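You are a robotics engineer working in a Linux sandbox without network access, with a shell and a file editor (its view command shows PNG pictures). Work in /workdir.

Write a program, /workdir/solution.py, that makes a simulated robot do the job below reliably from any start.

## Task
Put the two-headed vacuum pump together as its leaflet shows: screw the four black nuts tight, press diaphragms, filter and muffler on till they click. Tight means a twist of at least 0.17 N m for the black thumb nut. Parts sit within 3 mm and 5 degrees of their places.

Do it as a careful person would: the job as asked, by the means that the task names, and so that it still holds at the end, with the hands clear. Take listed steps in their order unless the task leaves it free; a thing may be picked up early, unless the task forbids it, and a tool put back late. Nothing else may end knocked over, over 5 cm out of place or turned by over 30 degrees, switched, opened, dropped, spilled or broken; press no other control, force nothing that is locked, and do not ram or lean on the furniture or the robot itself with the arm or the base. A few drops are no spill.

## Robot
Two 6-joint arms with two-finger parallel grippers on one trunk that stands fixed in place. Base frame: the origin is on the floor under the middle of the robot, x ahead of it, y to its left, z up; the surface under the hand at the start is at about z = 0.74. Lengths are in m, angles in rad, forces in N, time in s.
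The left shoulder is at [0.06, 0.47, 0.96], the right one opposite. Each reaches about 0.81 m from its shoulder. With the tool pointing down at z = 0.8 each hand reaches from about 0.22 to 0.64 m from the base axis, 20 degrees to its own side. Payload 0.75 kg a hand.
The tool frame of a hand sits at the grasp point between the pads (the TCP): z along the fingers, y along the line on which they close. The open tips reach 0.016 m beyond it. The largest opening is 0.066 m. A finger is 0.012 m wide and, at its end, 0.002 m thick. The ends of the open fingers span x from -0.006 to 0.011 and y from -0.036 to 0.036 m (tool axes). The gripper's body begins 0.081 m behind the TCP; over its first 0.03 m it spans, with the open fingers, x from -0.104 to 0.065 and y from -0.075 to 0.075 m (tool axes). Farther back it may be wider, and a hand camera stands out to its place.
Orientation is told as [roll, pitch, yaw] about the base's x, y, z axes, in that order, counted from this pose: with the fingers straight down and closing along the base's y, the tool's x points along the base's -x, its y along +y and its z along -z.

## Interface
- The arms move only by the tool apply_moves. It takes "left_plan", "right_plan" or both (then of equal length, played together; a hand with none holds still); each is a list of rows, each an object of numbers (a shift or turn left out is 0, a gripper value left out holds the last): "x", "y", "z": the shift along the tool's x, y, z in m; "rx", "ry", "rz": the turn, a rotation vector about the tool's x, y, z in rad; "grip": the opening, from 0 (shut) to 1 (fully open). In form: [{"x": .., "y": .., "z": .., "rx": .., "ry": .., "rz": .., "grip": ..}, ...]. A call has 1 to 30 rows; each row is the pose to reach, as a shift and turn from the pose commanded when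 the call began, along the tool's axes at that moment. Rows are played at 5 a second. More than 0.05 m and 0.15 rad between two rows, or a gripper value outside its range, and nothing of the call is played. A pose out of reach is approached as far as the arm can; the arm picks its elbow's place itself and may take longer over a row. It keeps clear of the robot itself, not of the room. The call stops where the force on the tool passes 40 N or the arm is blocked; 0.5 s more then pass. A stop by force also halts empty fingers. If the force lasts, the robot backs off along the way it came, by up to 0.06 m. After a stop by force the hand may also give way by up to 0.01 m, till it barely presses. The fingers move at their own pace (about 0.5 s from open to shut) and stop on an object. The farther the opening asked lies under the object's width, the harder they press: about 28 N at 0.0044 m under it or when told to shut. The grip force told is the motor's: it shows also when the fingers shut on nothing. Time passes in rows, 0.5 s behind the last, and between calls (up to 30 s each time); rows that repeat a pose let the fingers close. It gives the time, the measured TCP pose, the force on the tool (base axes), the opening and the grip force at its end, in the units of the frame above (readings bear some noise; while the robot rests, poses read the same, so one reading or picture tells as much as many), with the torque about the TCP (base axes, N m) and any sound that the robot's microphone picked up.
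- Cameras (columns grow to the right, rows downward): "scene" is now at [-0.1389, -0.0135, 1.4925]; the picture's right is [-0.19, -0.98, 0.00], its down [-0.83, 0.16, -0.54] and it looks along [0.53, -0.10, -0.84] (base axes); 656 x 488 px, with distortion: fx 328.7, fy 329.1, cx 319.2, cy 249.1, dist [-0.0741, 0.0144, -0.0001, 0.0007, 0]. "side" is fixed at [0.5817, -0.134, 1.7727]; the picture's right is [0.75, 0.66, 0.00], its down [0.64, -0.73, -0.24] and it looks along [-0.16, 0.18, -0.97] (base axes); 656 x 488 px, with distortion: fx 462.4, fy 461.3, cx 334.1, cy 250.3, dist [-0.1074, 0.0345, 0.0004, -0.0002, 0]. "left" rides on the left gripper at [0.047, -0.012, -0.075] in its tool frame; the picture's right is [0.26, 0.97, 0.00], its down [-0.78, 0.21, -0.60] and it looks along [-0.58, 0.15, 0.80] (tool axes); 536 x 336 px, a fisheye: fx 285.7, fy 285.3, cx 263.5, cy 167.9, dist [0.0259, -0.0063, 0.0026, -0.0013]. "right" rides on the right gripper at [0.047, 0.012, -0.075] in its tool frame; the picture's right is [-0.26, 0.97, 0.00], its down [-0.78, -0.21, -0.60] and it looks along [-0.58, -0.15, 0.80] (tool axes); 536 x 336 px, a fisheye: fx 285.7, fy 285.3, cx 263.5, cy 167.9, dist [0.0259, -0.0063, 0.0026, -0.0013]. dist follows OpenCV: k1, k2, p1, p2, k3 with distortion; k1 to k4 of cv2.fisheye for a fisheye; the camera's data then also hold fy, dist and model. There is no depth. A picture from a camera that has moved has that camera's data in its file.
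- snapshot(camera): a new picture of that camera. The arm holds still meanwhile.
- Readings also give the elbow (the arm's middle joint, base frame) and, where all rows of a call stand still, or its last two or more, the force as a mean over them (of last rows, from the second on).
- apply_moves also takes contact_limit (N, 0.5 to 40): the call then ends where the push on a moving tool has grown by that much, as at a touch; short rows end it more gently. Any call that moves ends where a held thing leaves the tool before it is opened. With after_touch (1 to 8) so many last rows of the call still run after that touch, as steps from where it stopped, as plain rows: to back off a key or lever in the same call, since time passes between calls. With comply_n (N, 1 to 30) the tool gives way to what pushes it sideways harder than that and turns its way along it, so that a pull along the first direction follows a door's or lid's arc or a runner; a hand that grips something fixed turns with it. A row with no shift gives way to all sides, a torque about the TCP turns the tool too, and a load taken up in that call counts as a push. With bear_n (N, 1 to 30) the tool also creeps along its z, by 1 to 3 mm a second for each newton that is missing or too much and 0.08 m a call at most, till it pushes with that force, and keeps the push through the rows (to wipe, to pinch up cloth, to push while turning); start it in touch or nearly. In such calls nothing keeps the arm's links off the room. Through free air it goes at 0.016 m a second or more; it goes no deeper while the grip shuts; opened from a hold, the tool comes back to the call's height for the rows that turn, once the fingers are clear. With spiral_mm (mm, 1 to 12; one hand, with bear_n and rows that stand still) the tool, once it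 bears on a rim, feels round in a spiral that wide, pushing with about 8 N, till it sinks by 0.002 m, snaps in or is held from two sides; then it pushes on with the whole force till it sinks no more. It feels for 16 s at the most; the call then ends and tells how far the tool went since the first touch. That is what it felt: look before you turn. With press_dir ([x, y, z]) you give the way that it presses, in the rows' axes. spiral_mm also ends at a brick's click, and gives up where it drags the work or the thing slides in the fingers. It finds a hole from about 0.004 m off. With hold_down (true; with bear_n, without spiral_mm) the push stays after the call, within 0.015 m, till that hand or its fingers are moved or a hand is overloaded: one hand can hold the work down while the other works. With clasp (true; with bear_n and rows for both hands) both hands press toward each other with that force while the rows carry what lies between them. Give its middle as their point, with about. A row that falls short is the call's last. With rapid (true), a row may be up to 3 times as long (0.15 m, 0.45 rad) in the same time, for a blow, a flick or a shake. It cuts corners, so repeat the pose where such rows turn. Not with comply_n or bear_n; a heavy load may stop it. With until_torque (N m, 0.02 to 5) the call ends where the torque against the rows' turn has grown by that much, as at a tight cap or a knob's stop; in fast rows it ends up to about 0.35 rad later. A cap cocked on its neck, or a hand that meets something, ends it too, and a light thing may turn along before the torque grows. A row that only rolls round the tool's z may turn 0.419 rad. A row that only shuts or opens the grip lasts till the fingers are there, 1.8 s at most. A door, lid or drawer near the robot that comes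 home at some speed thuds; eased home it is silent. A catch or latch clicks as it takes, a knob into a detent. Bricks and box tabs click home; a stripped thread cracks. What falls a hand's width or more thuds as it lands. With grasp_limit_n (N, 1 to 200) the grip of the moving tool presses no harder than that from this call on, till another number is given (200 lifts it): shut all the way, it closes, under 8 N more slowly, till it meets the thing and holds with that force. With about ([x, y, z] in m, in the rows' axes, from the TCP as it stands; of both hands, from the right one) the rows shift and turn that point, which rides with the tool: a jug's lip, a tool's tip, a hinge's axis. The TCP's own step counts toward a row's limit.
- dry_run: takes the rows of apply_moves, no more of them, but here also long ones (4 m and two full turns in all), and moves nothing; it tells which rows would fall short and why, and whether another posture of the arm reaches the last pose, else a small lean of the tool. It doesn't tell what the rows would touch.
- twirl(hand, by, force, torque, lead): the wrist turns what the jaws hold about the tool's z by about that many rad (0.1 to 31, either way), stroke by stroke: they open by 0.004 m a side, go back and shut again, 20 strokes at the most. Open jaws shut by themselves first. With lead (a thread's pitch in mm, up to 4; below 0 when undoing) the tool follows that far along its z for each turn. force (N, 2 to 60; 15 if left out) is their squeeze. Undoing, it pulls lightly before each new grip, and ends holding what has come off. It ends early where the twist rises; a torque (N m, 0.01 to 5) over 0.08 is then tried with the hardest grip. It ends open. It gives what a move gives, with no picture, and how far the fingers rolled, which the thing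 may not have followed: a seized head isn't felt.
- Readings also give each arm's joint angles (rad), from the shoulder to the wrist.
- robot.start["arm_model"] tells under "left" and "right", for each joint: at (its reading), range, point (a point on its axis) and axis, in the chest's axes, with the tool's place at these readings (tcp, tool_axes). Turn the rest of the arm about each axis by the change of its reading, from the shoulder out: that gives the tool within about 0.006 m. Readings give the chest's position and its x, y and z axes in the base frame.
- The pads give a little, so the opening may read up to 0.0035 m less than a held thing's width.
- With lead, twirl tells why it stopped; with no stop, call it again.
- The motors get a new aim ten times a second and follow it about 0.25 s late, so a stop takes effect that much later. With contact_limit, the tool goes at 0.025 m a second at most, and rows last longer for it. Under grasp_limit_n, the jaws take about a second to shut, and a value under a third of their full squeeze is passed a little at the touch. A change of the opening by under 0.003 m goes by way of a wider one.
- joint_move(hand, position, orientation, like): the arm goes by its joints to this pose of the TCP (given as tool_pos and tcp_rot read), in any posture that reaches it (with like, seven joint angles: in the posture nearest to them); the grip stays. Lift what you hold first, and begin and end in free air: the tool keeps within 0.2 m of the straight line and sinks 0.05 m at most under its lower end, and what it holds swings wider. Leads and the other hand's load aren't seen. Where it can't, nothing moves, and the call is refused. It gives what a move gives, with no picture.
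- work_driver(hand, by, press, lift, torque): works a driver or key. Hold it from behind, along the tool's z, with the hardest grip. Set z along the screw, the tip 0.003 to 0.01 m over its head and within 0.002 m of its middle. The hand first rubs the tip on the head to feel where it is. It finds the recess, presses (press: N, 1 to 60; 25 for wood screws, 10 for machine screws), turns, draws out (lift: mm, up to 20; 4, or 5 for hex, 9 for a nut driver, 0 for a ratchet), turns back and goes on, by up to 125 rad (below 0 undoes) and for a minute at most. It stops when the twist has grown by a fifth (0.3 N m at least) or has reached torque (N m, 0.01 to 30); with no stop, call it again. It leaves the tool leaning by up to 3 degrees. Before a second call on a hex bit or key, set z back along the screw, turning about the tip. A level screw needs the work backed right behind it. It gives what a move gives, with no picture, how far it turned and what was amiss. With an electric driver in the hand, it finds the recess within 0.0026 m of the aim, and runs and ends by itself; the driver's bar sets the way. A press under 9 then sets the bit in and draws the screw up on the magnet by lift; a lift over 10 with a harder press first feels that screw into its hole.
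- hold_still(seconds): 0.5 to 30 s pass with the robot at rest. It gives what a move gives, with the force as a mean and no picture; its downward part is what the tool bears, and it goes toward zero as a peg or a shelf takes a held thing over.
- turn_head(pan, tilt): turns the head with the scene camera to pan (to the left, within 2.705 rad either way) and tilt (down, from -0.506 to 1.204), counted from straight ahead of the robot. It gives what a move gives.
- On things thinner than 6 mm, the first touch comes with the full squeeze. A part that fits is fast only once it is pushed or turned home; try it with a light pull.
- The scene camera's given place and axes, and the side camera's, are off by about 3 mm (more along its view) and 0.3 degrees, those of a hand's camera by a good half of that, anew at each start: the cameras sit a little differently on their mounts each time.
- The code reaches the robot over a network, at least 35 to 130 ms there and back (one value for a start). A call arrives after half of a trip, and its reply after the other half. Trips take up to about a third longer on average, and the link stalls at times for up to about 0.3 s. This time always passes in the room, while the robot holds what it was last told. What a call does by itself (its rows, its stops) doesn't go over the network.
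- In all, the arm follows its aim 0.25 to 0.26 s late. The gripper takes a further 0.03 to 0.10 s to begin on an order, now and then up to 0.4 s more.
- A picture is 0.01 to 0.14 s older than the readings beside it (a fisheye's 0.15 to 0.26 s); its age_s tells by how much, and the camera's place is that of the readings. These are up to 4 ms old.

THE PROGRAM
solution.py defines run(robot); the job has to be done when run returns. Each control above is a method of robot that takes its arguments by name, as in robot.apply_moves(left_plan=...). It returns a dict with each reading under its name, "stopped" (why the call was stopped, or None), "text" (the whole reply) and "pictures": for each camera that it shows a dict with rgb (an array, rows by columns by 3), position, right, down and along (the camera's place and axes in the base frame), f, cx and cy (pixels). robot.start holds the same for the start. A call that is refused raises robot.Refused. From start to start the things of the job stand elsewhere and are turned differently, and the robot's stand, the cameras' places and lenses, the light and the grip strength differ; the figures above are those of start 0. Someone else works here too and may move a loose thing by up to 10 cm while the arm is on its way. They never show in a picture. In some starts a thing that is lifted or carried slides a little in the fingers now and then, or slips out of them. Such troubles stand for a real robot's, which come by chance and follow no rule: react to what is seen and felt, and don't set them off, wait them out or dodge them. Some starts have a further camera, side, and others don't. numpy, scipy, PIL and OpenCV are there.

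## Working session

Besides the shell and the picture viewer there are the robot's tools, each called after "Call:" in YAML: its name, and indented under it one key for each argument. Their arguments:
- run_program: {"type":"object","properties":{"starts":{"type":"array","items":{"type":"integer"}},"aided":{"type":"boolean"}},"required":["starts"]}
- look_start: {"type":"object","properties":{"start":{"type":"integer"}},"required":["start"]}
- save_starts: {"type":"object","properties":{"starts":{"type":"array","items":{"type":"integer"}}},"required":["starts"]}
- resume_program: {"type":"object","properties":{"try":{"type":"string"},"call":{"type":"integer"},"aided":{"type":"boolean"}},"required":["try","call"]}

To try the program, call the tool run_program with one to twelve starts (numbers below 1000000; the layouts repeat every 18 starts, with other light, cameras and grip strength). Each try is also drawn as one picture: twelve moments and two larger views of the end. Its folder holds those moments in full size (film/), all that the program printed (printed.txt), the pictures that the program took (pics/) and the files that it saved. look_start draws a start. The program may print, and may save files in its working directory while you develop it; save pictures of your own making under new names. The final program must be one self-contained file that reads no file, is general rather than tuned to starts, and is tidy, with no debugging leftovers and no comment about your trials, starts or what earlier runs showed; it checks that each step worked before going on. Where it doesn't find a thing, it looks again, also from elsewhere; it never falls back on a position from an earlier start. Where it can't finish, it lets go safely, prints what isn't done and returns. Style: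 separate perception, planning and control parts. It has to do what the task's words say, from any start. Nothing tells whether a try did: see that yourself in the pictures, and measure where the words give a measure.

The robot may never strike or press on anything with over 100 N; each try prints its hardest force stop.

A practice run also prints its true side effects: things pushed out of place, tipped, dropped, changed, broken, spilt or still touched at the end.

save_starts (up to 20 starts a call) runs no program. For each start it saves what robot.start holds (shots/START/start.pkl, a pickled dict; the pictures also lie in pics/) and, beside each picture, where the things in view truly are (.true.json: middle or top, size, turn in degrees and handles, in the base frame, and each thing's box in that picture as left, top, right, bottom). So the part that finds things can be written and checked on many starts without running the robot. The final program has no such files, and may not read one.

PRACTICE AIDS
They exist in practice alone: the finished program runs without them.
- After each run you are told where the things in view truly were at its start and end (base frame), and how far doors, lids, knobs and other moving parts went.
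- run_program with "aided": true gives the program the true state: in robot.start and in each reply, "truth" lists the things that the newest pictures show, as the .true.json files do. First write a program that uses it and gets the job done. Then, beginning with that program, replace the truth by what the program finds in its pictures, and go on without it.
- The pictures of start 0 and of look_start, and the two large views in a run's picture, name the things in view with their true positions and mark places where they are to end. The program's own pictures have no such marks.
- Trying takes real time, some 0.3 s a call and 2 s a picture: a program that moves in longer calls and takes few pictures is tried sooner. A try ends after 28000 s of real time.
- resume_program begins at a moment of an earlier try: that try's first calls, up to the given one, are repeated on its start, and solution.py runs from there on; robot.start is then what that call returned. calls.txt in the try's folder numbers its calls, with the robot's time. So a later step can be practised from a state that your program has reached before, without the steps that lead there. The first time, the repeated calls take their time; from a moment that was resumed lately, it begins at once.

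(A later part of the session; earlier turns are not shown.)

```bash
cd /workdir; cat src/g_handling.py src/h_job.py
```

```text
# ======================================================================
# Control: looking, carrying and laying down
# ======================================================================

# By how much the tool may miss a pose: three shifts and three turns.
POISED = np.array([2 * MM, 2 * MM, 4 * MM, 0.04, 0.04, 0.04])
ROUGH = np.array([1.5 * MM, 1.5 * MM, 1.5 * MM, 0.03, 0.03, 0.03])
CENTRED = np.array([0.7 * MM, 0.7 * MM, 1.5 * MM, 0.03, 0.03, 0.03])
FINE = np.array([0.6 * MM, 0.6 * MM, 2.0 * MM, 0.025, 0.025, 0.01])

HEAD_PLAY = np.array([10 * MM] * 3 + [0.015] * 3)

# Steps from which a poorly seen part is sought anew: one in the fingers, one on the drive, one on the mat.
SLIDES = np.outer([0, -3, -6, -9, -12, -16, 3], np.eye(6)[2]) * MM
LIFTS = np.outer([0, 3, 6, 10, 15, 20], np.eye(6)[2]) * MM
NUDGES = np.vstack([np.outer([0, 4, -4, 9, -9, 15, -15], np.eye(6)[0]), np.outer([4, -4, 8, -8], np.eye(6)[1])]) * MM


class Handler:
    """Looks, gets about, and takes parts up and puts them down, with one arm at a time."""

    def __init__(self, robot):
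        self.robot, self.bench = robot, Bench()
        self.arms = [Arm(robot, side) for side in ("left", "right")]
        self.models = [arm.model for arm in self.arms]
        self.busy, self.scene, self.gripped = None, None, 0.0

    def look(self, arm, searches=NARROW, sweep=0.0, at=None):
        """Takes a picture from the hand and updates all that it shows; the part at is sought more widely."""
        view = arm.view()
        if sweep:
            sweep_aim(view, self.bench.items, arm.tool, sweep)
        self.bench.track(view, arm.tool, arm.slack(), searches)
        arm.learn()
        if self.bench.astray:
            self.bench.seek_drive(view, 0.03, 0.15)
        if at and at.support < 0.7:
            nudges = NUDGES @ np.kron(np.eye(2), at.place.R.T)
            refit(view, self.bench.items, at, SLIDES if at.parent is arm.tool else LIFTS if at.parent else nudges)
            if at.support < 0.7 and at.parent is None:
                self.bench.reconsider(view, at)
        self.bench.review(view)
        return view

    def overlook(self):
        """Looks over the whole bench from the head, with both arms out of the way."""
        self.use(None)
        picture = self.robot.snapshot(camera="scene")["pictures"]["scene"]
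        self.scene = self.scene or Camera(picture, camera_pose(picture))
        view = View(picture, self.scene)
        if self.bench.drive:
            self.bench.track(view, self.scene, np.diag(HEAD_PLAY), NARROW)
            if self.bench.astray:
                self.bench.seek_drive(view, 0.1, 0.4)
        self.bench.review(view)
        self.bench.map_ground(view)

    def get_ready(self):
        """Clears the head's view, finds the parts and learns both hands' true places."""
        for arm in self.arms:
            self.park(arm)
        for pan, tilt in ((0.0, 0.85), (0.2, 0.95), (-0.2, 0.75)):
            self.robot.turn_head(pan=pan, tilt=tilt)
            self.robot.hold_still(seconds=0.5)
            self.scene = None
            self.overlook()
            if self.bench.drive:
                break
        else:
            raise Trouble("the pump drive is not to be seen")
        for arm in reversed(self.arms):
            self.calibrate(arm)

    def calibrate(self, arm):
        """Looks at the drive from three sides, which tells how far the hand lies from where it is read."""
        self.use(arm)
        centre = self.bench.drive.pose.p
        for back, height, swing, tilt, sweep in ((0.17, 0.2, 0.0, 0.1, 0.12), (0.11, 0.16, -0.5, 0.4, 0.04),
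                                                 (0.11, 0.16, 0.5, 0.4, 0.04)):
            heading = arm.model.heading(centre) + swing
            self.travel(arm, leaning(level(centre, heading)([-back, 0, height]), heading, tilt))
            self.look(arm, WIDE, sweep)

    def find(self, kind):
        """The loose parts of this kind; where one is missing, looks again from the head and from both hands."""
        if kind in self.bench.missing():
            self.overlook()
        for arm, side in zip(self.arms, (1, -1)):
            for x, y, heading, tilt in ((0.45, 0.2, -0.3, 0.1), (0.3, 0.12, -0.5, -0.1), (0.5, 0.18, -1.0, 0.5)):
                if kind in self.bench.missing():
                    self.use(arm)
                    self.travel(arm, leaning([x, side * y, TABLE + 0.2], side * heading, tilt))
                    self.look(arm, WIDE)
        return self.bench.loose([kind])

    def load(self, arm):
        return next((item for item in self.bench.items if item.parent is arm.tool), None)

    def travel(self, arm, target, opening=None):
        """Up, across and down to a pose."""
        load = self.load(arm)
        rise, over = plan_route(arm.model, arm.tool.pose, target, max(arm.opening, opening or 0), load,
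                                self.bench.others(load))
        direct = span(over, target) <= 3 * MM
        if not ((span(arm.tool.pose, rise) <= 3 * MM or arm.fly(rise, 0.12, free=False))
                and arm.swing(over, opening=opening, rest=int(direct)) and (direct or arm.fly(target, 0.1, rest=1))):
            self.check_grip(arm)
            raise Trouble("the hand was stopped on its way")

    def park(self, arm):
        if arm.tool.pose.p[2] < TABLE + 0.16:
            arm.withdraw(TABLE + 0.17 - arm.tool.pose.p[2], 0.12)
        arm.swing(Pose([0.3, np.sign(arm.model.shoulder[1]) * 0.34, TABLE + 0.26], TOOL_DOWN), opening=FULL_OPENING)

    def use(self, arm):
        """Makes way for this arm, or for none."""
        if self.busy not in (arm, None):
            self.park(self.busy)
        self.busy = arm

    def arm_for(self, plan):
        self.use(self.arms[self.models.index(plan.model)])
        return self.busy

    def check_place(self, arm, item, expected, searches=NARROW):
        """Looks whether a part is still where the hand is going for it."""
        like = Likeness(self.look(arm, searches, at=item), item, self.bench.items)
        belied = (item.edges > 20 and item.support < 0.35) or (like.seen > 0.4 and like.inside < 0.5)
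        if belied and item in self.bench.loose():
            self.bench.items.remove(item)
        if item not in self.bench.items or span(expected, item.place) > 0.02:
            raise Trouble(f"the {item.kind.name} is no longer where it was")

    def close_in(self, arm, item, grip, opening):
        """Brings the open fingers round a part."""
        expected = item.place
        self.travel(arm, arm.model.drawn_in(backed_off(expected @ grip, 0.04)), opening)
        self.check_place(arm, item, expected, WIDE)
        arm.glide(backed_off(item.place @ grip, 0.014), 0.05, rest=1)
        self.check_place(arm, item, expected)
        arm.settle(backed_off(item.place @ grip, 0.014), POISED, tries=2)
        arm.glide((item.place @ grip).shifted(2 * MM * UP), 0.04, lead_in=1)
        arm.settle(item.place @ grip, ROUGH)
        self.check_place(arm, item, expected)
        arm.settle(item.place @ grip, CENTRED, tries=2)

    def take(self, arm, plan):
        """Grips a part, and checks its width between the pads."""
        item = plan.item
        self.close_in(arm, item, plan.grip, plan.hold.opening)
        arm.grip(0.0)
        if abs(arm.opening + MM - plan.hold.width) > 3.5 * MM:
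            raise Trouble(f"the fingers did not close on the {item.kind.name}")
        item.attach(arm.tool, HELD)
        arm.burden = item.kind.weight
        self.note_grip(arm, item, plan.hold)

    def note_grip(self, arm, item, hold):
        """Keeps the width of the grip, whose middle now lies midway between the pads."""
        self.gripped, item.pose = arm.opening, item.pose.shifted([0, -item.pose(hold.at)[1], 0])

    def check_grip(self, arm):
        """Feels by the opening whether the part has left the fingers, or has slid down till they caught it anew."""
        load = self.load(arm)
        if load and arm.empty:
            self.bench.items.remove(load)
            arm.burden = 0.0
            raise Trouble(f"the {load.kind.name} slipped out of the fingers")
        if load and arm.opening < self.gripped - 8 * MM:
            load.pose = load.pose.shifted(-0.016 * UP @ arm.tool.pose.R)
            self.note_grip(arm, load, min(load.kind.holds, key=lambda hold: abs(hold.width - arm.opening)))
            raise Trouble(f"the {load.kind.name} has slid down in the fingers")

    def check_load(self, arm, plan, searches=NARROW):
        """Looks whether the part is still in the fingers, and how it sits there."""
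        self.check_grip(arm)
        self.look(arm, searches, at=plan.item)

    def let_go(self, arm, plan, parent, play, push=0.0):
        arm.burden = 0.0
        arm.press(push, 2)
        arm.grip(plan.hold.opening)
        plan.item.attach(parent, play)

    def back_off(self, arm, item):
        arm.withdraw(0.04, 0.07, lead_in=1, rest=1)
        return self.look(arm, at=item)

    def lay_down(self, arm, plan, goal):
        """Sets the held part on the mat and draws the hand back."""
        item = plan.item
        self.travel(arm, goal.shifted(0.015 * UP) @ item.pose.inv)
        self.check_load(arm, plan, WIDE)
        arm.glide(goal.shifted(-2 * MM * UP) @ item.pose.inv, 0.04, free=False, lead_in=1, rest=1)
        if goal is not plan.origin and item.place.p[2] > TABLE + 9 * MM:
            raise Trouble(f"something lies where the {item.kind.name} was to go")
        self.let_go(arm, plan, None, LYING)
        item.pose = Pose([*item.pose.p[:2], goal.p[2]], about_z(item.pose.yaw - goal.yaw) @ goal.R)
        item.come_to_rest()
        self.back_off(arm, item)

    def rake(self, arm, plan):
        """Draws a part along with the far elbow of the held pipe, and lays the pipe back."""
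        pipe, part, expected = plan.item, plan.part, plan.part.place

        def tool_at(shift):
            return plan.goal.shifted(part.place.p - expected.p + shift) @ pipe.pose.inv

        self.travel(arm, tool_at(HOVER * UP))
        self.check_load(arm, plan)
        self.check_place(arm, part, expected, WIDE)
        arm.settle(tool_at(HOVER * UP), POISED, pipe.pose(plan.hook))
        arm.glide(tool_at(0.0), 0.03, lead_in=1)
        arm.settle(tool_at(0.0), ROUGH, pipe.pose(plan.hook))
        end = tool_at(plan.pull)
        self.bench.items.remove(part)
        arm.glide(end, 0.03, free=False, lead_in=1)
        arm.glide(end.shifted(0.03 * UP - 0.005 * unit(plan.pull)), 0.05, lead_in=1, rest=1)
        self.check_load(arm, plan)
        self.lay_down(arm, plan, plan.origin)

    def shift_drive(self, arm, plan):
        """Slides the drive over the mat."""
        drive = plan.item
        self.take(arm, plan)
        for _ in range(3):
            left = (plan.goal.p - drive.place.p) * LEVEL
            if np.linalg.norm(left) > 4 * MM and not arm.stopped:
                arm.glide(arm.tool.pose.shifted(left), 0.03, free=False, lead_in=1, rest=1,
                          push=arm.yielding(8 * unit(left)))
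        self.let_go(arm, plan, None, GUESSED)
        drive.pose = level([*drive.pose.p[:2], TABLE], drive.pose.yaw)
        self.back_off(arm, drive)
        drive.play = STANDING

    def free_hand(self, plan):
        """After a step that failed: puts back what the hand holds, and draws it away."""
        arm = self.busy
        for _ in range(3):
            try:
                if self.load(arm):
                    return self.lay_down(arm, plan, plan.origin)
                arm.grip(max(arm.opening, plan.hold.opening))
                return self.back_off(arm, None)
            except Trouble as trouble:
                print(f"While letting go: {trouble}.")
        raise Trouble("the hand cannot be freed")


# ======================================================================
# Control: the job
# ======================================================================

LIGHT_GRIP, OPEN_GRIP = 22 * MM, NUT.holds[0].opening
CLICK_FORCES = (4, 8, 13, 18)


class Turner:
    """A hand at work on one nut. heading is where it stands in its swing."""

    def __init__(self, arm, nut, strokes):
        self.arm, self.nut, self.strokes, self.heading = arm, nut, strokes, strokes.first

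    def rows_to(self, heading, pace):
        start, self.heading = self.heading, heading
        return list(start + (heading - start) * eased(int(abs(heading - start) / pace) + 2))

    def stroke(self, first, last, grip, pace):
        """Swings the open fingers back to the heading first (unless None), shuts them to grip and turns on to last.

        Returns whether the stroke ran to its end.
        """
        back = [] if first is None else [self.heading] + self.rows_to(first, 0.39)
        shut = [] if first is None else [first] * (1 if grip else 4)
        on = self.rows_to(last, pace)
        poses = [self.strokes.tool_at(self.nut, heading) for heading in back + shut + on]
        push = np.outer([0] * len(back + shut) + [1] * len(on), self.arm.yielding(-1.0 * UP))
        opening = [OPEN_GRIP] * len(back) + [grip] * len(shut + on)
        return self.arm.trace(poses, free=False, rapid=True, opening=opening, push=push)

    def wring(self, grip):
        """One slow stroke in steps, since the twist rises and falls from flat to flat. Returns the twists read."""
        middle, swing = (self.strokes.first + self.strokes.last) / 2, min(self.strokes.width / 2, 0.45)
        twists = []
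        for count, heading in enumerate(np.linspace(middle + swing, middle - swing, 7)[1:]):
            if not self.stroke(None if count else middle + swing, heading, grip, 0.08):
                raise Trouble("the hand was stopped in tightening a nut")
            twists.append(self.arm.twist)
        return twists


class Job(Handler):
    """Fits the parts in the leaflet's order. filled holds the part at each seat, done the seats that are finished."""

    def __init__(self, robot):
        super().__init__(robot)
        self.filled, self.done, self.plan = {}, [], None

    def rise(self, seat):
        """How far the part at this seat stands over its place."""
        return self.filled[seat].pose.p[2] - seat.pose.p[2]

    def enter(self, arm, plan, seat):
        """Brings the held part over what guides it, and lowers it till it is caught there. Returns where it belongs."""
        item, yaw = plan.item, plan.goal.yaw - self.bench.drive.pose.yaw

        def goal():
            return self.bench.drive.pose @ seat.pose @ level((0, 0, 0), yaw)

        def tool_at(height):
            return goal().shifted(height * UP) @ item.pose.inv

        def caught(depth):
            return arm.clicked or item.place.p[2] - goal().p[2] < seat.mouth - depth

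        self.travel(arm, tool_at(seat.mouth + HOVER))
        for _ in range(4):
            self.check_load(arm, plan)
            item.play = HELD
            arm.glide(tool_at(seat.mouth + 4 * MM), 0.03, lead_in=1, rest=1)
            self.check_load(arm, plan, (4, 2))
            if self.bench.astray:
                raise Trouble("the pump drive is no longer where it was")
            arm.settle(tool_at(seat.mouth + 3 * MM), FINE, item.pose.p)
            arm.glide(tool_at(seat.mouth - 2.5 * MM), 0.015, free=False, lead_in=1)
            arm.press(3)
            for reach in (1.5 * MM, 3 * MM):
                if not caught(4 * MM):
                    arm.feel_round(item.pose.p, goal().p, reach)
            if caught(2.5 * MM):
                return goal()
            arm.press(0, 2)
            arm.glide(tool_at(seat.mouth + 9 * MM), 0.04, free=False, lead_in=1, rest=1)
            item.play = JOSTLED
        raise Trouble(f"the {seat.name} does not go on")

    def press_home(self, arm, item, seat, goal):
        """Pushes the held part down its guide: till it rests, or ever harder till it clicks."""
        def home():
            return arm.clicked if seat.way == "clicked" else item.place.p[2] - goal.p[2] < 2 * MM

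        for force in CLICK_FORCES if seat.way == "clicked" else (4, 7):
            if not home():
                arm.glide(goal @ item.pose.inv, 0.03, free=False, rest=1, push=arm.yielding(-force * UP))
        if not home():
            arm.press(6)
            arm.feel_round(item.pose.p, goal.p, 1.5 * MM)

    def mount(self, arm, plan, seat):
        """Puts the held part on at its seat, lets go and looks whether it has stayed. A nut is only set on."""
        item, arm.sounds = plan.item, ""
        goal = self.enter(arm, plan, seat)
        if seat.way == "screwed":
            goal = goal.shifted(THREAD * UP)
        else:
            self.press_home(arm, item, seat, goal)
        self.let_go(arm, plan, self.bench.drive, PLACED, 1.5)
        item.pose = self.bench.drive.pose.inv @ goal
        like = Likeness(self.back_off(arm, item), item, self.bench.items)
        if not arm.clicked and item.support < 0.35 and ("thud" in arm.sounds or like.seen > 0.3 and like.inside < 0.6):
            self.bench.items.remove(item)
            raise Trouble(f"the {seat.name} fell off")
        self.filled[seat] = item

    def fill(self, seat):
        """Gets a part to this seat, in as many carries as it takes."""
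        place, failures = self.bench.drive.pose(seat.pose.p * [1, 3, 1]), 0
        for _ in range(12):
            parts = sorted(self.find(seat.kind), key=lambda item: np.linalg.norm(item.place.p - place))
            plans = (plan_fetch(self.bench, item, seat, self.models, detour=failures >= 2) for item in parts)
            plan = next(filter(None, plans), None)
            if plan is None:
                raise Trouble(f"no {seat.kind.name} is to be had for the {seat.name}")
            try:
                self.carry_out(plan, seat)
                failures = 0
            except Trouble as trouble:
                self.recover(seat, trouble)
                failures = (failures + 1) % 4
            if seat in self.filled:
                return
        raise Trouble(f"the {seat.name} could not be fitted")

    def recover(self, seat, trouble):
        """Frees the hand after a step that failed, and looks for what has been lost."""
        print(f"{seat.name}: {trouble}; trying again.")
        if self.busy:
            self.free_hand(self.plan)
        if self.bench.missing() or self.bench.astray:
            self.overlook()

    def carry_out(self, plan, seat):
        """Does one planned carry."""
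        arm, self.plan = self.arm_for(plan), plan
        if plan.item is self.bench.drive:
            return self.shift_drive(arm, plan)
        self.take(arm, plan)
        among_studs = plan.origin.p[2] > TABLE + 0.05
        arm.glide(arm.tool.pose.shifted((0.04 if among_studs else 0.015) * UP), 0.06, lead_in=1, rest=1)
        self.check_load(arm, plan)
        if isinstance(plan, Raking):
            self.rake(arm, plan)
        elif plan.is_relay:
            self.lay_down(arm, plan, plan.goal)
        else:
            self.mount(arm, plan, seat)

    def push_on(self, seat, touch):
        """Pushes a part down with the closed fingertips. Returns whether they find it at its seat."""
        item = self.filled[seat]
        plan = plan_push(self.bench, item, touch, self.models)
        if plan is None:
            return False
        arm = self.arm_for(plan)
        arm.sounds = ""

        def tool_at(height):
            return level([*item.place.p[:2], TABLE + seat.pose.p[2] + height], item.place.yaw) @ plan.grip

        def home():
            return arm.clicked if seat.way == "clicked" else arm.tool.pose.p[2] - tool_at(0).p[2] < 1.5 * MM

        self.travel(arm, tool_at(seat.mouth + 0.015), 0.0)
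        self.look(arm, at=item)
        arm.glide(tool_at(0), 0.02, free=False, lead_in=1)
        for force in CLICK_FORCES if seat.way == "clicked" else (4, 7):
            if force == 4 or not home():
                arm.press(force)
            if force < 10 and not home():
                arm.feel_round(PAD, tool_at(0)(PAD), 1.5 * MM)
        seated = home()
        self.back_off(arm, item)
        return seated

    def secure(self, seat):
        """Pushes a part to its seat, unless it was heard to click in, or was laid on and is seen to sit."""
        item = self.filled[seat]
        seen = seat.way == "laid" and item.support > 0.6 and self.rise(seat) < 1.8 * MM and item.pose.lean < 0.04
        if self.busy.clicked if seat.way == "clicked" else seen:
            return
        for _ in range(2):
            if all([self.push_on(seat, touch) for touch in item.kind.touches]):
                return
        raise Trouble(f"the {seat.name} does not sit")

    def reach_nut(self, seat):
        """Brings a hand round the nut at this seat, and feels whether it is there."""
        nut = self.filled[seat]
        strokes = plan_strokes(self.bench, nut, seat, self.models)
        if strokes is None:
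            raise Trouble(f"there is no room to turn the {seat.name}")
        arm, nut.play = self.arm_for(strokes), THREADED
        self.close_in(arm, nut, nut.place.inv @ strokes.tool_at(nut, strokes.first), OPEN_GRIP)
        arm.grip(0.0)
        if arm.opening < LIGHT_GRIP / 2 and nut.support < 0.35:
            self.bench.items.remove(self.filled.pop(seat))
            raise Trouble(f"the {seat.name} is gone")
        return Turner(arm, nut, strokes)

    def spin_down(self, seat):
        """Runs a nut down its thread with a light grip, which may lose it once it is down. Returns the hand at work."""
        turner = self.reach_nut(seat)
        nut = turner.nut
        for count in range(turner.strokes.needed(min(THREAD, self.rise(seat) + MM))):
            if turner.stroke(turner.strokes.first, turner.strokes.last, LIGHT_GRIP, 0.3):
                nut.pose = nut.pose.shifted(-min(turner.strokes.advance, self.rise(seat)) * UP)
                if count % 5 == 0:
                    turner.arm.grip(OPEN_GRIP)
                    self.look(turner.arm)
            else:
                turner.arm.grip(OPEN_GRIP)
                self.back_off(turner.arm, nut)
                turner = self.reach_nut(seat)
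                if self.rise(seat) < MM:
                    break
        return turner

    def screw_down(self, seat):
        """Spins a nut down, then turns it with the hardest grip till the fingers slip round it."""
        turner = self.spin_down(seat)
        arm, nut = turner.arm, turner.nut
        idle, peaks = np.median(turner.wring(OPEN_GRIP)), []
        while len(peaks) < 3 or (len(peaks) < 8 and min(peaks[-2:]) < TIGHT):
            peaks.append(max(turner.wring(0.0)) - idle)
        arm.grip(OPEN_GRIP)
        self.back_off(arm, nut)
        if min(peaks[-2:]) < TIGHT or (nut.support > 0.6 and self.rise(seat) > 1.5 * MM):
            raise Trouble(f"the {seat.name} is not tight")

    def finish(self, seat):
        """Makes fast the part at this seat."""
        make_fast = self.screw_down if seat.way == "screwed" else self.secure
        for _ in range(4):
            if seat not in self.filled:
                self.fill(seat)
            try:
                make_fast(seat)
            except Trouble as trouble:
                self.recover(seat, trouble)
            else:
                self.filled[seat].play = FITTED
                self.done.append(seat)
                return
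        raise Trouble(f"the {seat.name} could not be made fast")

    def assemble(self):
        self.get_ready()
        for seat in SEATS:
            self.finish(seat)
        self.use(None)

    def give_up(self):
        """Puts down what is held, as far as that can be done, and clears the hands."""
        for step in (lambda: self.busy and self.free_hand(self.plan), lambda: self.use(None)):
            try:
                step()
            except (Trouble, self.robot.Refused) as trouble:
                print(f"While letting go: {trouble}.")


def run(robot):
    job = Job(robot)
    try:
        job.assemble()
    except (Trouble, robot.Refused, np.linalg.LinAlgError, cv2.error) as trouble:
        print(f"Stopped: {trouble}.")
        job.give_up()
    left = [seat.name for seat in SEATS if seat not in job.done]
    print("Not done: " + ", ".join(left) + "." if left else "The pump is put together.")
```

```bash
cd /workdir; sed -n 1,330p src/d_perception.py
```

```text
# ======================================================================
# Perception
# ======================================================================

# How far a fit may move a part: one sigma of its three shifts and three turns.
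GUESSED = np.array([8 * MM, 8 * MM, 0, 0, 0, 0.15])
LYING = np.array([2.5 * MM, 2.5 * MM, 0, 0, 0, 0.04])
TOSSED = np.array([15 * MM] * 3 + [0.15] * 3)
PROPPED = np.array([2.5 * MM] * 3 + [0.03] * 3)
STANDING = np.array([0.5 * MM, 0.5 * MM, 0, 0, 0, 0.003])
HELD = np.array([0.25 * MM, 0.25 * MM, 1.5 * MM, 0.007, 0.007, 0.015])
JOSTLED = np.array([0.5 * MM, 0.5 * MM, 1.5 * MM, 0.03, 0.03, 0.015])
THREADED = np.array([0.05 * MM, 0.05 * MM, 0.7 * MM, 0, 0, 0])
PLACED = np.array([0.5 * MM, 0.5 * MM, 2.0 * MM, 0.01, 0.01, 0.005])
FITTED = np.array([0.15 * MM, 0.15 * MM, 0, 0, 0, 0.002])

# How many pixels to either side an edge is sought, round by round.
WIDE, NARROW = (10, 6, 3, 2), (5, 3, 2)

# One finger, in the tool's axes from its pad: two convex pieces, and edges (from, to, outward, number of points).
FINGER_BLADE = np.array([[9, 0, 16.5], [-1, 0, 16.3], [9, 1.5, 16.3], [-20.5, 5, -43], [22, 5, -34.5],
                         [21, 24.5, -41.5], [-21, 22, -45], [-23, 9, -76], [-22, 22, -75]]) * MM
FINGER_KNUCKLE = np.array([[16.5, 5, -32.5], [18.5, 24, -34], [21, 5.5, -40], [25.5, 28.5, -42], [23.5, 6, -46.5],
                           [28, 26, -50.5], [17, 7, -69], [21, 24, -74], [-20, 7, -75], [-20, 22, -75]]) * MM
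FINGER_EDGES = (((-2.4, 0.3, 11.7), (-15.6, 3.7, -27.3), (-1, 0, 0), 20),
                ((9.4, 2.3, 13.7), (15.4, 12.1, -13.5), (1, 0, 0), 16),
                ((1.0, 0.0, 16.2), (8.0, 0.2, 16.7), (0, 0, 1), 4))


def finger_mask(lens, mount, opening, size, margin):
    """The pixels of a hand's picture that its fingers cover."""
    mask = np.zeros(size, np.uint8)
    share = np.linspace(0, 1, 5)[:, None, None]
    for corners in (FINGER_BLADE, FINGER_KNUCKLE):
        i, j = np.triu_indices(len(corners), 1)
        points = (corners[i] * share + corners[j] * (1 - share)).reshape(-1, 3) + [0, opening / 2, 0]
        for side in (1, -1):
            pixels = lens.project(mount.inv(points * [1, side, 1]))
            cv2.fillConvexPoly(mask, cv2.convexHull(np.round(pixels).astype(np.int32)), 1)
    return cv2.dilate(mask, cv2.getStructuringElement(cv2.MORPH_ELLIPSE, (2 * margin + 1,) * 2)) > 0


def sample(image, pixels):
    """The image's values at these pixels, interpolated."""
    shape = pixels.shape[:-1]
    flat = pixels.reshape(-1, 2).astype(np.float32)
    count = len(flat)
    flat = np.vstack([flat, np.zeros((-count % 1024, 2), np.float32)]).reshape(-1, 1024, 2)
    values = cv2.remap(image, flat, None, cv2.INTER_LINEAR, borderMode=cv2.BORDER_REPLICATE)
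    return values.reshape(-1, *image.shape[2:])[:count].reshape(shape + image.shape[2:])


def find_mount(pictures, mount, opening):
    """Where a hand's camera truly sits on the tool, from the outline of the dark, open fingers in its pictures."""
    lens = Lens(pictures[0])
    points, along, outward = np.hstack([
        (np.linspace(a, b, n) * MM + [0, opening / 2, 0], [np.subtract(b, a)] * n, [out] * n) * np.array([1, side, 1])
        for a, b, out, n in FINGER_EDGES for side in (1, -1)])
    images = [cv2.GaussianBlur(picture["rgb"].max(2).astype(np.float32), (0, 0), 0.8) for picture in pictures]
    for width, step, gap in ((7 * MM, 1 * MM, 3.0), (1 * MM, 0.2 * MM, 1.2)):
        pixels, ahead, outside = [lens.project(mount.inv(points + 1e-4 * unit(d))) for d in (0 * along, along, outward)]
        normal = unit(ahead - pixels)[:, ::-1] * [1, -1]
        normal *= gap * np.sign(np.sum((outside - pixels) * normal, 1, keepdims=True))
        shifts = grid(*[(width, step)] * 3)
        pixels = lens.project(mount.inv(points - shifts[:, None]))
        score = sum(np.clip(sample(image, pixels + normal) - sample(image, pixels - normal), 0, 70).sum(1)
                    for image in images)
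        mount = mount.shifted(shifts[score.argmax()])
    return mount


TONES = ("mat", "dark", "red", "blue", "sky", "brass", "light")
CHROMA = np.array([[0.274, 0.397], [0.335, 0.347], [0.56, 0.23], [0.19, 0.32], [0.18, 0.37], [0.45, 0.39]])
MAT, DARK, LIGHT = map(TONES.index, ("mat", "dark", "light"))
KIN = np.array([TONES.index({"light": "dark", "sky": "blue"}.get(name, name)) for name in TONES])


def tones_of(rgb):
    """Sorts balanced colours into the tones, by their shares of red and green and by their brightness."""
    total = rgb.sum(-1) + 1e-3
    tone = np.linalg.norm(rgb[..., None, :2] / total[..., None, None] - CHROMA, axis=-1).argmin(-1)
    tone[(tone == MAT) & (total < 220)] = DARK
    tone[(tone == DARK) & (total > 570)] = LIGHT
    return tone


class Body:
    """A frame with a pose in its parent (or in the room). spread is the covariance that the last fit left."""

    def __init__(self, pose, parent=None):
        self.pose, self.parent, self.spread = pose, parent, np.zeros((6, 6))

    @property
    def place(self):
        return self.pose if self.parent is None else self.parent.place @ self.pose

    @property
    def lineage(self):
        return [self] + (self.parent.lineage if self.parent else [])

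    def pixel_motion(self, motion, points):
        """How pixels move with this body's three shifts and three turns, given how they move with its points."""
        axes = self.parent.place.R if self.parent else np.eye(3)
        return np.concatenate([motion @ axes, np.cross((points - self.place.p)[:, None], motion) @ axes], -1)


class Camera(Body):
    """A camera. Its gain makes the green mat in the given picture come out in the mat's own colour."""

    def __init__(self, picture, pose, parent=None):
        super().__init__(pose, parent)
        rgb = picture["rgb"].reshape(-1, 3).astype(float)
        green = (rgb[:, 1] > 1.2 * rgb[:, 0]) & (rgb[:, 1] > 0.98 * rgb[:, 2]) & (rgb[:, 1] > 50)
        self.gain = PAINT["mat"] / np.median(rgb[green], 0) if green.mean() > 0.01 else np.ones(3)


class Item(Body):
    """A part. play is one sigma of each shift and turn (in the room's axes) by which a fit may move it.

    edges and support tell how many of its edge points were last in view, and the share confirmed.
    """

    def __init__(self, kind, pose, play=LYING):
        super().__init__(pose)
        self.kind, self.shape, self.play = kind, kind.shape, play
        self.edges, self.support = 0, 0.0

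    def attach(self, parent, play):
        self.pose, self.parent, self.play = (parent.place.inv @ self.place if parent else self.place), parent, play

    def come_to_rest(self):
        """Takes a loose part to lie flat on the mat where it nearly does, and else to be propped up."""
        if self.pose.lean < 0.05 and self.pose.p[2] < TABLE + 4 * MM:
            self.pose, self.play = level([*self.pose.p[:2], TABLE], self.pose.yaw), LYING
        else:
            self.play = PROPPED

    def slack(self):
        """A square root of the covariance that its play amounts to; a round part doesn't turn about its axis."""
        root = np.kron(np.eye(2), self.parent.place.R.T if self.parent else np.eye(3)) * self.play
        if not self.kind.period:
            root[3:] -= np.outer(self.pose.R[:, 2], self.pose.R[:, 2]) @ root[3:]
        return root


class View:
    """A picture, its camera, and the pixels that are blind."""

    def __init__(self, picture, camera, blind=None):
        self.rgb = picture["rgb"].astype(np.float32)
        self.smooth = cv2.GaussianBlur(self.rgb, (0, 0), 0.6)
        self.tones = tones_of(self.smooth * camera.gain)
        self.lens, self.camera = Lens(picture), camera
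        self.clear = np.zeros(self.rgb.shape[:2], bool)
        self.clear[2:-2, 2:-2] = True
        if blind is not None:
            self.clear &= ~blind

    @property
    def eye(self):
        return self.camera.place.p

    def project(self, points):
        return self.lens.project(self.camera.place.inv(points))

    def rays(self, pixels):
        return self.lens.rays(pixels) @ self.camera.place.R.T

    def index(self, pixels):
        x, y = np.round(pixels[..., 0]).astype(int), np.round(pixels[..., 1]).astype(int)
        return np.clip(y, 0, self.clear.shape[0] - 1), np.clip(x, 0, self.clear.shape[1] - 1)

    def shows(self, pixels):
        return self.clear[self.index(pixels)]

    def on_plane(self, pixels, height):
        rays, eye = self.rays(pixels), self.eye
        return eye + rays * ((height - eye[2]) / np.minimum(rays[..., 2], -0.05))[..., None]


def cast_scene(eye, items, rays, chord=0.0):
    """For rays from eye: the depth of the first hit, the item hit and the colour to expect."""
    depth, owner = np.full(len(rays), np.inf), np.full(len(rays), -1)
    colour = np.tile(PAINT["mat"], (len(rays), 1))
    for index, item in enumerate(items):
        pose = item.place
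        towards = pose(item.shape.middle) - eye
        near = np.flatnonzero(towards @ towards - (rays @ towards) ** 2 < item.shape.radius ** 2)
        if len(near):
            d, which, face = item.shape.cast(pose.inv(eye), rays[near] @ pose.R, chord)
            first = d < depth[near]
            hit = near[first]
            depth[hit], owner[hit] = d[first], index
            colour[hit] = item.shape.colours[which[first], face[first]]
    return depth, owner, colour


class Edges:
    """The points on the items' edges that the view should show, and the change of colour across each.

    Edges between two black faces are left out: they hardly show.
    """

    def __init__(self, view, items, pitch=4.0):
        eye = view.eye
        points, tangents, owner = [np.zeros((0, 3))], [np.zeros((0, 3))], [np.zeros(0, int)]
        for index, item in enumerate(items):
            pose = item.place
            spacing = pitch * np.linalg.norm(pose(item.shape.middle) - eye) / view.lens.focal[0]
            p, t = item.shape.outline(pose.inv(eye), spacing)
            points.append(pose(p))
            tangents.append(t @ pose.R.T)
            owner.append(np.full(len(p), index))
        points, tangents, owner = np.vstack(points), np.vstack(tangents), np.concatenate(owner)
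        pixels = view.project(points)
        ahead = unit(points - eye) @ view.camera.place.R[:, 2] > 0.3
        keep = np.flatnonzero(view.shows(pixels) & ahead)
        reach = np.linalg.norm(points[keep] - eye, axis=1)
        keep = keep[cast_scene(eye, items, unit(points[keep] - eye), 0.05 * MM)[0] > reach - 0.6 * MM]
        self.view, self.points, self.owner, self.pixels = view, points[keep], owner[keep], pixels[keep]
        self.along = unit(view.project(self.points + tangents[keep] * 1e-4) - self.pixels)
        self.normal = self.along[:, ::-1] * [1, -1]
        self.change = np.zeros((len(keep), 3))
        if len(keep):
            beside = np.vstack([self.pixels + 1.2 * self.normal, self.pixels - 1.2 * self.normal])
            colour = cast_scene(eye, items, view.rays(beside))[2]
            self.change = colour[:len(keep)] - colour[len(keep):]
            black = (colour.max(1) > PAINT["hole"].max()) & (colour.max(1) <= PAINT["black"].max())
            self.keep(~black.reshape(2, -1).all(0))

    def keep(self, chosen):
        for name in ("points", "owner", "pixels", "along", "normal", "change"):
            setattr(self, name, getattr(self, name)[chosen])

    def strength(self, gradient):
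        """How well colour gradients (point, candidate, rgb) across the edges agree with the expected change."""
        size = np.linalg.norm(self.change, axis=1)[:, None]
        signed = np.einsum("nkc,nc->nk", gradient, unit(self.change))
        plain = np.linalg.norm(gradient, axis=-1)
        return np.where(size > 110, np.maximum(signed, 0), np.maximum(signed, 0.7 * plain))

    def match(self, width):
        """The offset along each normal to the likeliest edge in the picture, and its weight."""
        if not len(self.owner):
            return np.zeros(0), np.zeros(0)
        steps = np.arange(-width - 1.0, width + 1.01, 0.5)
        line = self.pixels[:, None] + steps[None, :, None] * self.normal[:, None]
        profile = sum(sample(self.view.smooth, line + s * self.along[:, None]) for s in (-1.0, 0.0, 1.0)) / 3
        strength = self.strength(profile[:, 2:] - profile[:, :-2])
        left, mid, right, offsets = strength[:, :-2], strength[:, 1:-1], strength[:, 2:], steps[2:-2]
        peak = (mid >= left) & (mid > right) & (mid > 3.0) & self.view.shows(line[:, 2:-2])
        score = peak * np.sqrt(np.minimum(mid, 60)) * np.exp(-(offsets / width) ** 2)
        rows, best = np.arange(len(score)), score.argmax(1)
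        left, mid, right = left[rows, best], mid[rows, best], right[rows, best]
        offset = offsets[best] + 0.25 * (left - right) / np.minimum(left - 2 * mid + right, -1e-6)
        found = score[rows, best] > 0
        return np.where(found, offset, 0.0), found * np.minimum(mid / 20, 1.0)

    def motion(self, items, bodies):
        """How each pixel moves as each body moves: (point, 2, body, 6)."""
        view = self.view
        slope = np.stack([view.project(self.points + d) - self.pixels for d in np.eye(3) * 1e-5], -1) / 1e-5
        result = np.zeros((len(self.owner), 2, len(bodies), 6))
        for index, body in enumerate(bodies):
            sign = (np.array([body in item.lineage for item in items], int) - (body in view.camera.lineage))[self.owner]
            own = sign != 0
            result[own, :, index] = body.pixel_motion(slope[own], self.points[own]) * sign[own, None, None]
        return result


def fit(view, items, slacks, searches=(6, 3, 2)):
    """Adjusts bodies till the items' edges agree with the picture.

    slacks gives, for each body that may move, a square root of the covariance of its pose.
    searches: how many pixels to either side an edge is sought, round by round.
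    """
    bodies, roots = list(slacks), np.array(list(slacks.values()))
    starts, state = [body.pose for body in bodies], np.zeros(6 * len(bodies))
    for search in searches:
        edges = Edges(view, items)
        offset, weight = edges.match(search)
        slope = np.einsum("nu,nubk->nbk", edges.normal, edges.motion(items, bodies))
        slope = np.einsum("nbk,bkj->nbj", slope, roots).reshape(len(offset), len(state))
        step = np.zeros(len(state))
        for width in np.geomspace(search * 0.7, max(0.5, search * 0.2), 5):
            w = weight / (1 + ((offset - slope @ step) / width) ** 2) ** 2
            spread = np.linalg.inv(slope.T @ (slope * w[:, None]) + np.eye(len(state)))
            step = spread @ (slope.T @ (w * offset) - state)
        state += step
        for index, (body, root) in enumerate(zip(bodies, roots)):
            own = slice(6 * index, 6 * index + 6)
            body.pose, body.spread = starts[index].moved(root @ state[own]), root @ spread[own, own] @ root.T
    confirmed = (weight > 0.2) & (np.abs(offset - slope @ step) < 1.0)
    for index, item in enumerate(items):
        item.edges = int((edges.owner == index).sum())
        item.support = confirmed[edges.owner == index].mean() if item.edges else 0.0


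def refit(view, items, item, steps):
    """Fits one part anew from each of these steps (in the room's axes); keeps a fit that is clearly better."""
    close = [other for other in items if np.linalg.norm(other.place.p - item.place.p) < 0.15]
    start, axes = item.pose, np.kron(np.eye(2), item.parent.place.R if item.parent else np.eye(3))
    fits = [(max(0.5, item.support + 0.1), start, item.support)]
    for step in steps:
        item.pose = start.moved(step @ axes)
        fit(view, close, {item: 2 * item.slack()}, (5, 3, 2))
        fits.append((item.support * (item.edges > 10) - 5 * np.linalg.norm(step[:3]), item.pose, item.support))
    _, item.pose, item.support = max(fits, key=lambda each: each[0])


def scan(view, items, body, steps):
    """Tries these steps on a body and keeps the one with which the edges agree best."""
    edges = Edges(view, items, 6.0)
    moving = np.flatnonzero(np.abs(edges.motion(items, [body])).sum((1, 2, 3)) > 0)
    if len(moving) < 6:
        return
    edges.keep(moving[::max(1, len(moving) // 250)])
    pixels = edges.pixels[:, None] + np.einsum("nuk,sk->nsu", edges.motion(items, [body])[:, :, 0], steps)
    soft, across = cv2.GaussianBlur(view.rgb, (0, 0), 1.3), 1.5 * edges.normal[:, None]
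    strength = edges.strength(sample(soft, pixels + across) - sample(soft, pixels - across))
    score = np.where(view.shows(pixels), np.sqrt(np.minimum(strength, 70)), 2.0).sum(0)
    body.pose = body.pose.moved(steps[score.argmax()])


def grid(*ranges):
    """All combinations of values; each range is (half its width, its step)."""
    axes = [np.arange(-round(width / step), round(width / step) + 1) * step for width, step in ranges]
    return np.stack(np.meshgrid(*axes, indexing="ij"), -1).reshape(-1, len(ranges))
```

```bash
cd /workdir; sed -n 330,600p src/d_perception.py
```

```text
def sweep_aim(view, items, body, angle):
    """Finds the aim of the camera that this body carries, when it may be off by this angle."""
    turns = grid((angle, 0.009), (angle, 0.009), (angle * 0.6, 0.035)) @ view.camera.place.R.T
    scan(view, items, body, np.hstack([np.cross(view.eye - body.pose.p, turns), turns]))


class Likeness:
    """How far a picture bears out an item's colours.

    seen: the share of it, and of the pixels round it, that should show. inside: how well it has its colours there.
    around: the share of the pixels round it that don't have its tone. ground: the share of them that show the mat.
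    """

    def __init__(self, view, item, items):
        self.seen = self.inside = self.around = self.ground = 0.0
        shape, eye, size = item.shape, view.eye, np.array(view.clear.shape[::-1])
        if unit(item.place(shape.middle) - eye) @ view.camera.place.R[:, 2] < 0.5:
            return
        corners = view.project(item.place(shape.middle + grid(*[(1, 1)] * 3) * (shape.high - shape.low) / 2))
        low, high = np.maximum(corners.min(0), -80), np.minimum(corners.max(0), size + 80)
        if np.any(high <= low):
            return
        step = int(np.sqrt(np.prod(high - low) / 2500)) + 1
        lattice = np.stack(np.meshgrid(*[np.arange(int(a) - 4 * step, b + 4 * step, step) for a, b in zip(low, high)]))
        pixels = lattice.reshape(2, -1).T
        rays = view.rays(pixels)
        depth, _, colour = cast_scene(eye, [item], rays)
        free = view.shows(pixels) & (cast_scene(eye, [i for i in items if i is not item], rays)[0] >= depth)
        own = np.isfinite(depth)
        near, far = [cv2.dilate(own.reshape(lattice.shape[1:]).astype(np.uint8), np.ones((n, n))).ravel() > 0
                     for n in (3, 7)]
        if np.sum(own & free) * step ** 2 >= 25:
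            blurred = cv2.GaussianBlur(colour.reshape(*lattice.shape[1:], 3), (0, 0), 1.2 / step).reshape(-1, 3)
            found, ring = KIN[view.tones[view.index(pixels)]], far & ~near
            right = (found == KIN[tones_of(colour)]) | ((found == KIN[tones_of(blurred)]) & (found != MAT))
            self.seen = np.mean(free[own | ring])
            self.inside = np.mean(np.where(right, 1.0, 0.4 * (found != MAT))[own & free])
            beside = np.append(found[ring & free], MAT)
            self.around, self.ground = np.mean(beside != KIN[TONES.index(item.kind.tone)]), np.mean(beside == MAT)

    @property
    def merit(self):
        return self.inside * self.around


def patches(view, chosen, height):
    """The patches of the chosen pixels, laid out at a height: (middle, length, heading) of each."""
    mask = cv2.morphologyEx(chosen.astype(np.uint8), cv2.MORPH_OPEN, np.ones((2, 2)))
    contours, tree = cv2.findContours(mask, cv2.RETR_CCOMP, cv2.CHAIN_APPROX_NONE)
    found = []
    for number, contour in enumerate(contours):
        if len(contour) > 7 and tree[0, number, 3] < 0:
            middle, sides, angle = cv2.minAreaRect(view.on_plane(contour[:, 0] - 0.5, height)[:, :2].astype(np.float32))
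            found.append((np.array(middle), max(sides), np.radians(angle + 90 * (sides[1] > sides[0]))))
    return found


def unexplained(view, items):
    """The pixels that show neither the mat nor a known item."""
    strange, covered = (view.tones != MAT) & view.clear, np.zeros(view.clear.shape, np.uint8)
    rows, columns = np.nonzero(strange)
    if len(rows):
        covered[rows, columns] = cast_scene(view.eye, items, view.rays(np.column_stack([columns, rows])))[1] >= 0
    return strange & ~cv2.dilate(covered, np.ones((5, 5))).astype(bool)


def guesses(view, kind, strange):
    """Poses at which a part of this kind may be lying."""
    def toned(*names):
        return patches(view, strange & np.isin(view.tones, list(map(TONES.index, names))), TABLE + kind.mark)

    if kind is DRIVE:
        reds, blues = [[middle for middle, length, _ in toned(*names) if 0.02 < length < 0.1]
                       for names in (("red", "brass"), ("blue", "sky"))]
        return [level([*(red + blue) / 2, TABLE], np.arctan2(red[0] - blue[0], blue[1] - red[1])) @ Pose([0.05, 0, 0])
                for red in reds for blue in blues if abs(np.linalg.norm(red - blue) - 2 * BLOCK_Y * MM) < 0.02]
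    deep, wide, height = kind.shape.high - kind.shape.low
    size, across = max(deep, wide), np.pi / 2 * (wide > deep)
    found = toned(kind.tone) + patches(view, strange, TABLE + min(kind.mark, height / 2))
    return [level([*middle, TABLE], heading + across + extra) for middle, length, heading in found
            for extra in (0, np.pi)[:1 + (kind.period > np.pi)] if 0.45 * size < length < 1.25 * size + 2.5 * height]


def detect(view, kind, poses, items):
    """The part of this kind that the picture shows best near one of these poses, or None."""
    best, best_merit = None, 0.0
    for pose in poses:
        item = Item(kind, pose, GUESSED)
        close = [other for other in items if np.linalg.norm(other.place.p - pose.p) < 0.3]
        if Likeness(view, item, close).merit < 0.45:
            continue
        fit(view, close + [item], {item: item.slack()}, (5, 3, 2, 2))
        like = Likeness(view, item, close)
        merit = like.merit + 0.2 * item.support + 0.3 * like.ground
        plain = like.seen > 0.7 and like.inside > 0.57 and like.around > 0.8 and like.ground > 0.45
        if plain and item.support > 0.6 and merit > best_merit:
            best, best_merit = item, merit
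    return best


SLANTS = [turn([x, y, 0]) for x, y in grid((1.0, 0.2), (1.0, 0.2)) if np.hypot(x, y) < 1.05]


def badge_pieces(view, tone, items):
    """The outlines of the largest patches of a tone that no known item accounts for."""
    mask, known = (KIN[view.tones] == TONES.index(tone)) & view.clear, np.zeros(view.clear.shape, np.uint8)
    if len(rows):
        colours = cast_scene(view.eye, items, view.rays(np.column_stack([columns, rows])))[2]
        known[rows, columns] = KIN[tones_of(colours)] == TONES.index(tone)
    mask = (mask & (cv2.dilate(known, np.ones((3, 3))) == 0)).astype(np.uint8)
    mask = cv2.morphologyEx(mask, cv2.MORPH_OPEN, np.ones((2, 2)))
    return sorted(cv2.findContours(mask, cv2.RETR_EXTERNAL, cv2.CHAIN_APPROX_SIMPLE)[0], key=cv2.contourArea)[-12:]


def slanted_guesses(view, kind, outline):
    """The poses, near the camera, at which the badge of a part of this kind would show with this outline."""
    deep, wide, height = np.array(kind.badge[1:]) * MM
    rays, found = view.rays(outline[:, 0]), []
    for slant in (slant for slant in SLANTS if np.max(rays @ slant[:, 2]) < -0.2):
        flat = ((rays @ slant[:, :2]) / -(rays @ slant[:, 2:])).astype(np.float32)
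        middle, sides, angle = cv2.minAreaRect(flat)
        if min(sides) > 0.04:
            depth = np.sqrt(deep * wide / np.prod(sides))
            heading = np.radians(angle + 90 * ((sides[1] > sides[0]) == (deep > wide)))
            pose = Pose(view.eye, slant) @ level(np.r_[middle, -1] * depth - height * UP, heading)
            misfit = abs(abs(np.log(sides[0] / sides[1])) - abs(np.log(deep / wide)))
            misfit += 1 - cv2.contourArea(flat) / np.prod(sides)
            if misfit < 0.4 and -0.025 < pose.p[2] - TABLE < 0.12 and np.linalg.norm(pose.p - view.eye) < 0.45:
                found.append((misfit, pose))
    return [pose @ level((0, 0, 0), extra) for _, pose in sorted(found, key=lambda each: each[0])[:12]
            for extra in np.arange(0, kind.period, np.pi)]


def detect_propped(view, kind, items):
    """A flat part of this kind that has fallen and lies on other things, at any slant; or None."""
    pieces, found = badge_pieces(view, kind.badge[0], items) if kind.badge else [], []
    for pair in combinations_with_replacement(pieces, 2):
        for pose in slanted_guesses(view, kind, cv2.convexHull(np.vstack(pair))):
            item = Item(kind, pose, TOSSED)
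            if Likeness(view, item, []).inside > 0.7:
                close = [other for other in items if np.linalg.norm(other.place.p - pose.p) < 0.2]
                fit(view, [item], {item: item.slack()}, (10, 6, 3))
                fit(view, close + [item], {item: item.slack()}, (4, 2, 2))
                like = Likeness(view, item, close)
                if item.support > 0.77 and like.inside > 0.9 and like.seen > 0.6:
                    found.append(item)
    return max(found, key=lambda item: item.support, default=None)


class Bench:
    """What is known of the parts, kept up from picture to picture. The drive is the landmark for all else."""

    def __init__(self):
        self.items, self.drive, self.origin = [], None, None
        self.overview, self.open_ground = None, None

    def others(self, item):
        return [other for other in self.items if other is not item]

    def loose(self, kinds=PARTS):
        return [item for item in self.items if item.kind in kinds and item.parent is None]

    def missing(self, doubtful=()):
        counted = [item.kind for item in self.items if item not in doubtful]
        return [kind for kind in (DRIVE,) + PARTS if counted.count(kind) < kind.count]

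    def backing(self):
        """The share of the edges of the drive, and of what is fitted to it, that the last picture confirmed."""
        pump = [item for item in self.items if self.drive in item.lineage]
        return (sum(item.support * item.edges for item in pump) + 30) / (sum(item.edges for item in pump) + 40)

    @property
    def astray(self):
        return self.backing() < 0.45 and self.drive.parent is None

    def track(self, view, carrier, root, searches):
        """Fits the parts and the camera's carrier to a picture; root is the slack of that carrier.

        Where the pump is poorly borne out, a wider search is tried as well, and the better fit is kept.
        """
        before, results = {body: body.pose for body in self.items + [carrier]}, []
        for slack, widths in ((root, searches), (2 * root, WIDE)):
            for body, pose in before.items():
                body.pose = pose
            fit(view, self.items, {carrier: slack, **{item: item.slack() for item in self.items}}, widths)
            results.append((self.backing() - 0.05 * len(results), {body: dict(vars(body)) for body in before}))
            if self.backing() > 0.6:
                break
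        for body, state in max(results, key=lambda result: result[0])[1].items():
            vars(body).update(state)
        for item in self.items:
            if item.support < 0.45 or item.edges < 10:
                item.pose = before[item]

    def seek_drive(self, view, reach, angle):
        """Seeks the drive this far round its known place, and keeps a place that the picture bears out clearly."""
        drive, before, backing = self.drive, self.drive.pose, self.backing()
        for share in (1.0, 0.3):
            steps = grid(*[(share * reach, share * reach / 12)] * 2, (share * angle, share * angle / 6))
            scan(view, self.items, drive, np.insert(steps, [2, 2, 2], 0.0, 1))
        fit(view, self.items, {drive: np.diag(GUESSED)})
        if self.backing() < max(0.6, backing + 0.2):
            drive.pose = before
            fit(view, self.items, {drive: np.zeros((6, 6))}, (2,))

    def review(self, view):
        """Forgets the loose parts that the picture shows to be gone; looks for missing and doubtful ones."""
        for item in self.loose():
            if item.support < 0.7:
                like = Likeness(view, item, self.items)
                if like.seen > 0.75 and (like.inside < 0.5 or max(like.around, item.support) < 0.4):
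                    self.items.remove(item)
        doubtful = [item for item in self.loose() if item.edges > 15 and item.support < 0.45]
        strange = None
        for kind in self.missing(doubtful):
            while kind in self.missing(doubtful) and (self.drive or kind is DRIVE):
                known = [item for item in self.items if item not in doubtful]
                strange = unexplained(view, known) if strange is None else strange
                item = (detect(view, kind, list(filter(self.within, guesses(view, kind, strange))), known)
                        or detect_propped(view, kind, known))
                if item is None or not self.within(item.pose):
                    break
                self.add(item, doubtful)
                strange = None

    def reconsider(self, view, item):
        """Looks whether a loose part that fits the picture poorly is propped up on something."""
        propped = detect_propped(view, item.kind, self.others(item))
        if propped and np.linalg.norm(propped.pose.p - item.pose.p) < 0.05:
            item.pose, item.support = propped.pose, propped.support
            item.come_to_rest()

    def add(self, item, doubtful):
        """Takes in a newly found part, in the stead of any in its place, and of doubtful ones that are one too many."""
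        item.come_to_rest()
        if item.kind is DRIVE:
            self.drive, self.origin, item.play = item, item.pose, STANDING
        for other in sorted(self.loose(), key=lambda other: span(other.place, item.place)):
            overlap = min(a.shape.distance(a.place.inv(b.place.p + MM * UP)) for a, b in ((item, other), (other, item)))
            surplus = other.kind is item.kind and other in doubtful and item.kind not in self.missing()
            if overlap < 5 * MM or surplus:
                self.items.remove(other)
        self.items.append(item)

    def within(self, pose):
        """Whether a place belongs to this kit's part of the bench."""
        return 0.2 < pose.p[0] < 0.9 and abs(pose.p[1] - (self.drive.pose.p[1] if self.drive else 0.0)) < 0.44

    def map_ground(self, view):
        """Keeps, from a picture of the whole bench, where nothing but the mat and the known parts are."""
        other = cv2.morphologyEx(unexplained(view, self.items).astype(np.uint8), cv2.MORPH_OPEN, np.ones((2, 2)))
        self.overview, self.open_ground = view, view.clear & (other == 0)

    def on_mat(self, points):
        return self.open_ground[self.overview.index(self.overview.project(points))].all(-1)
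```

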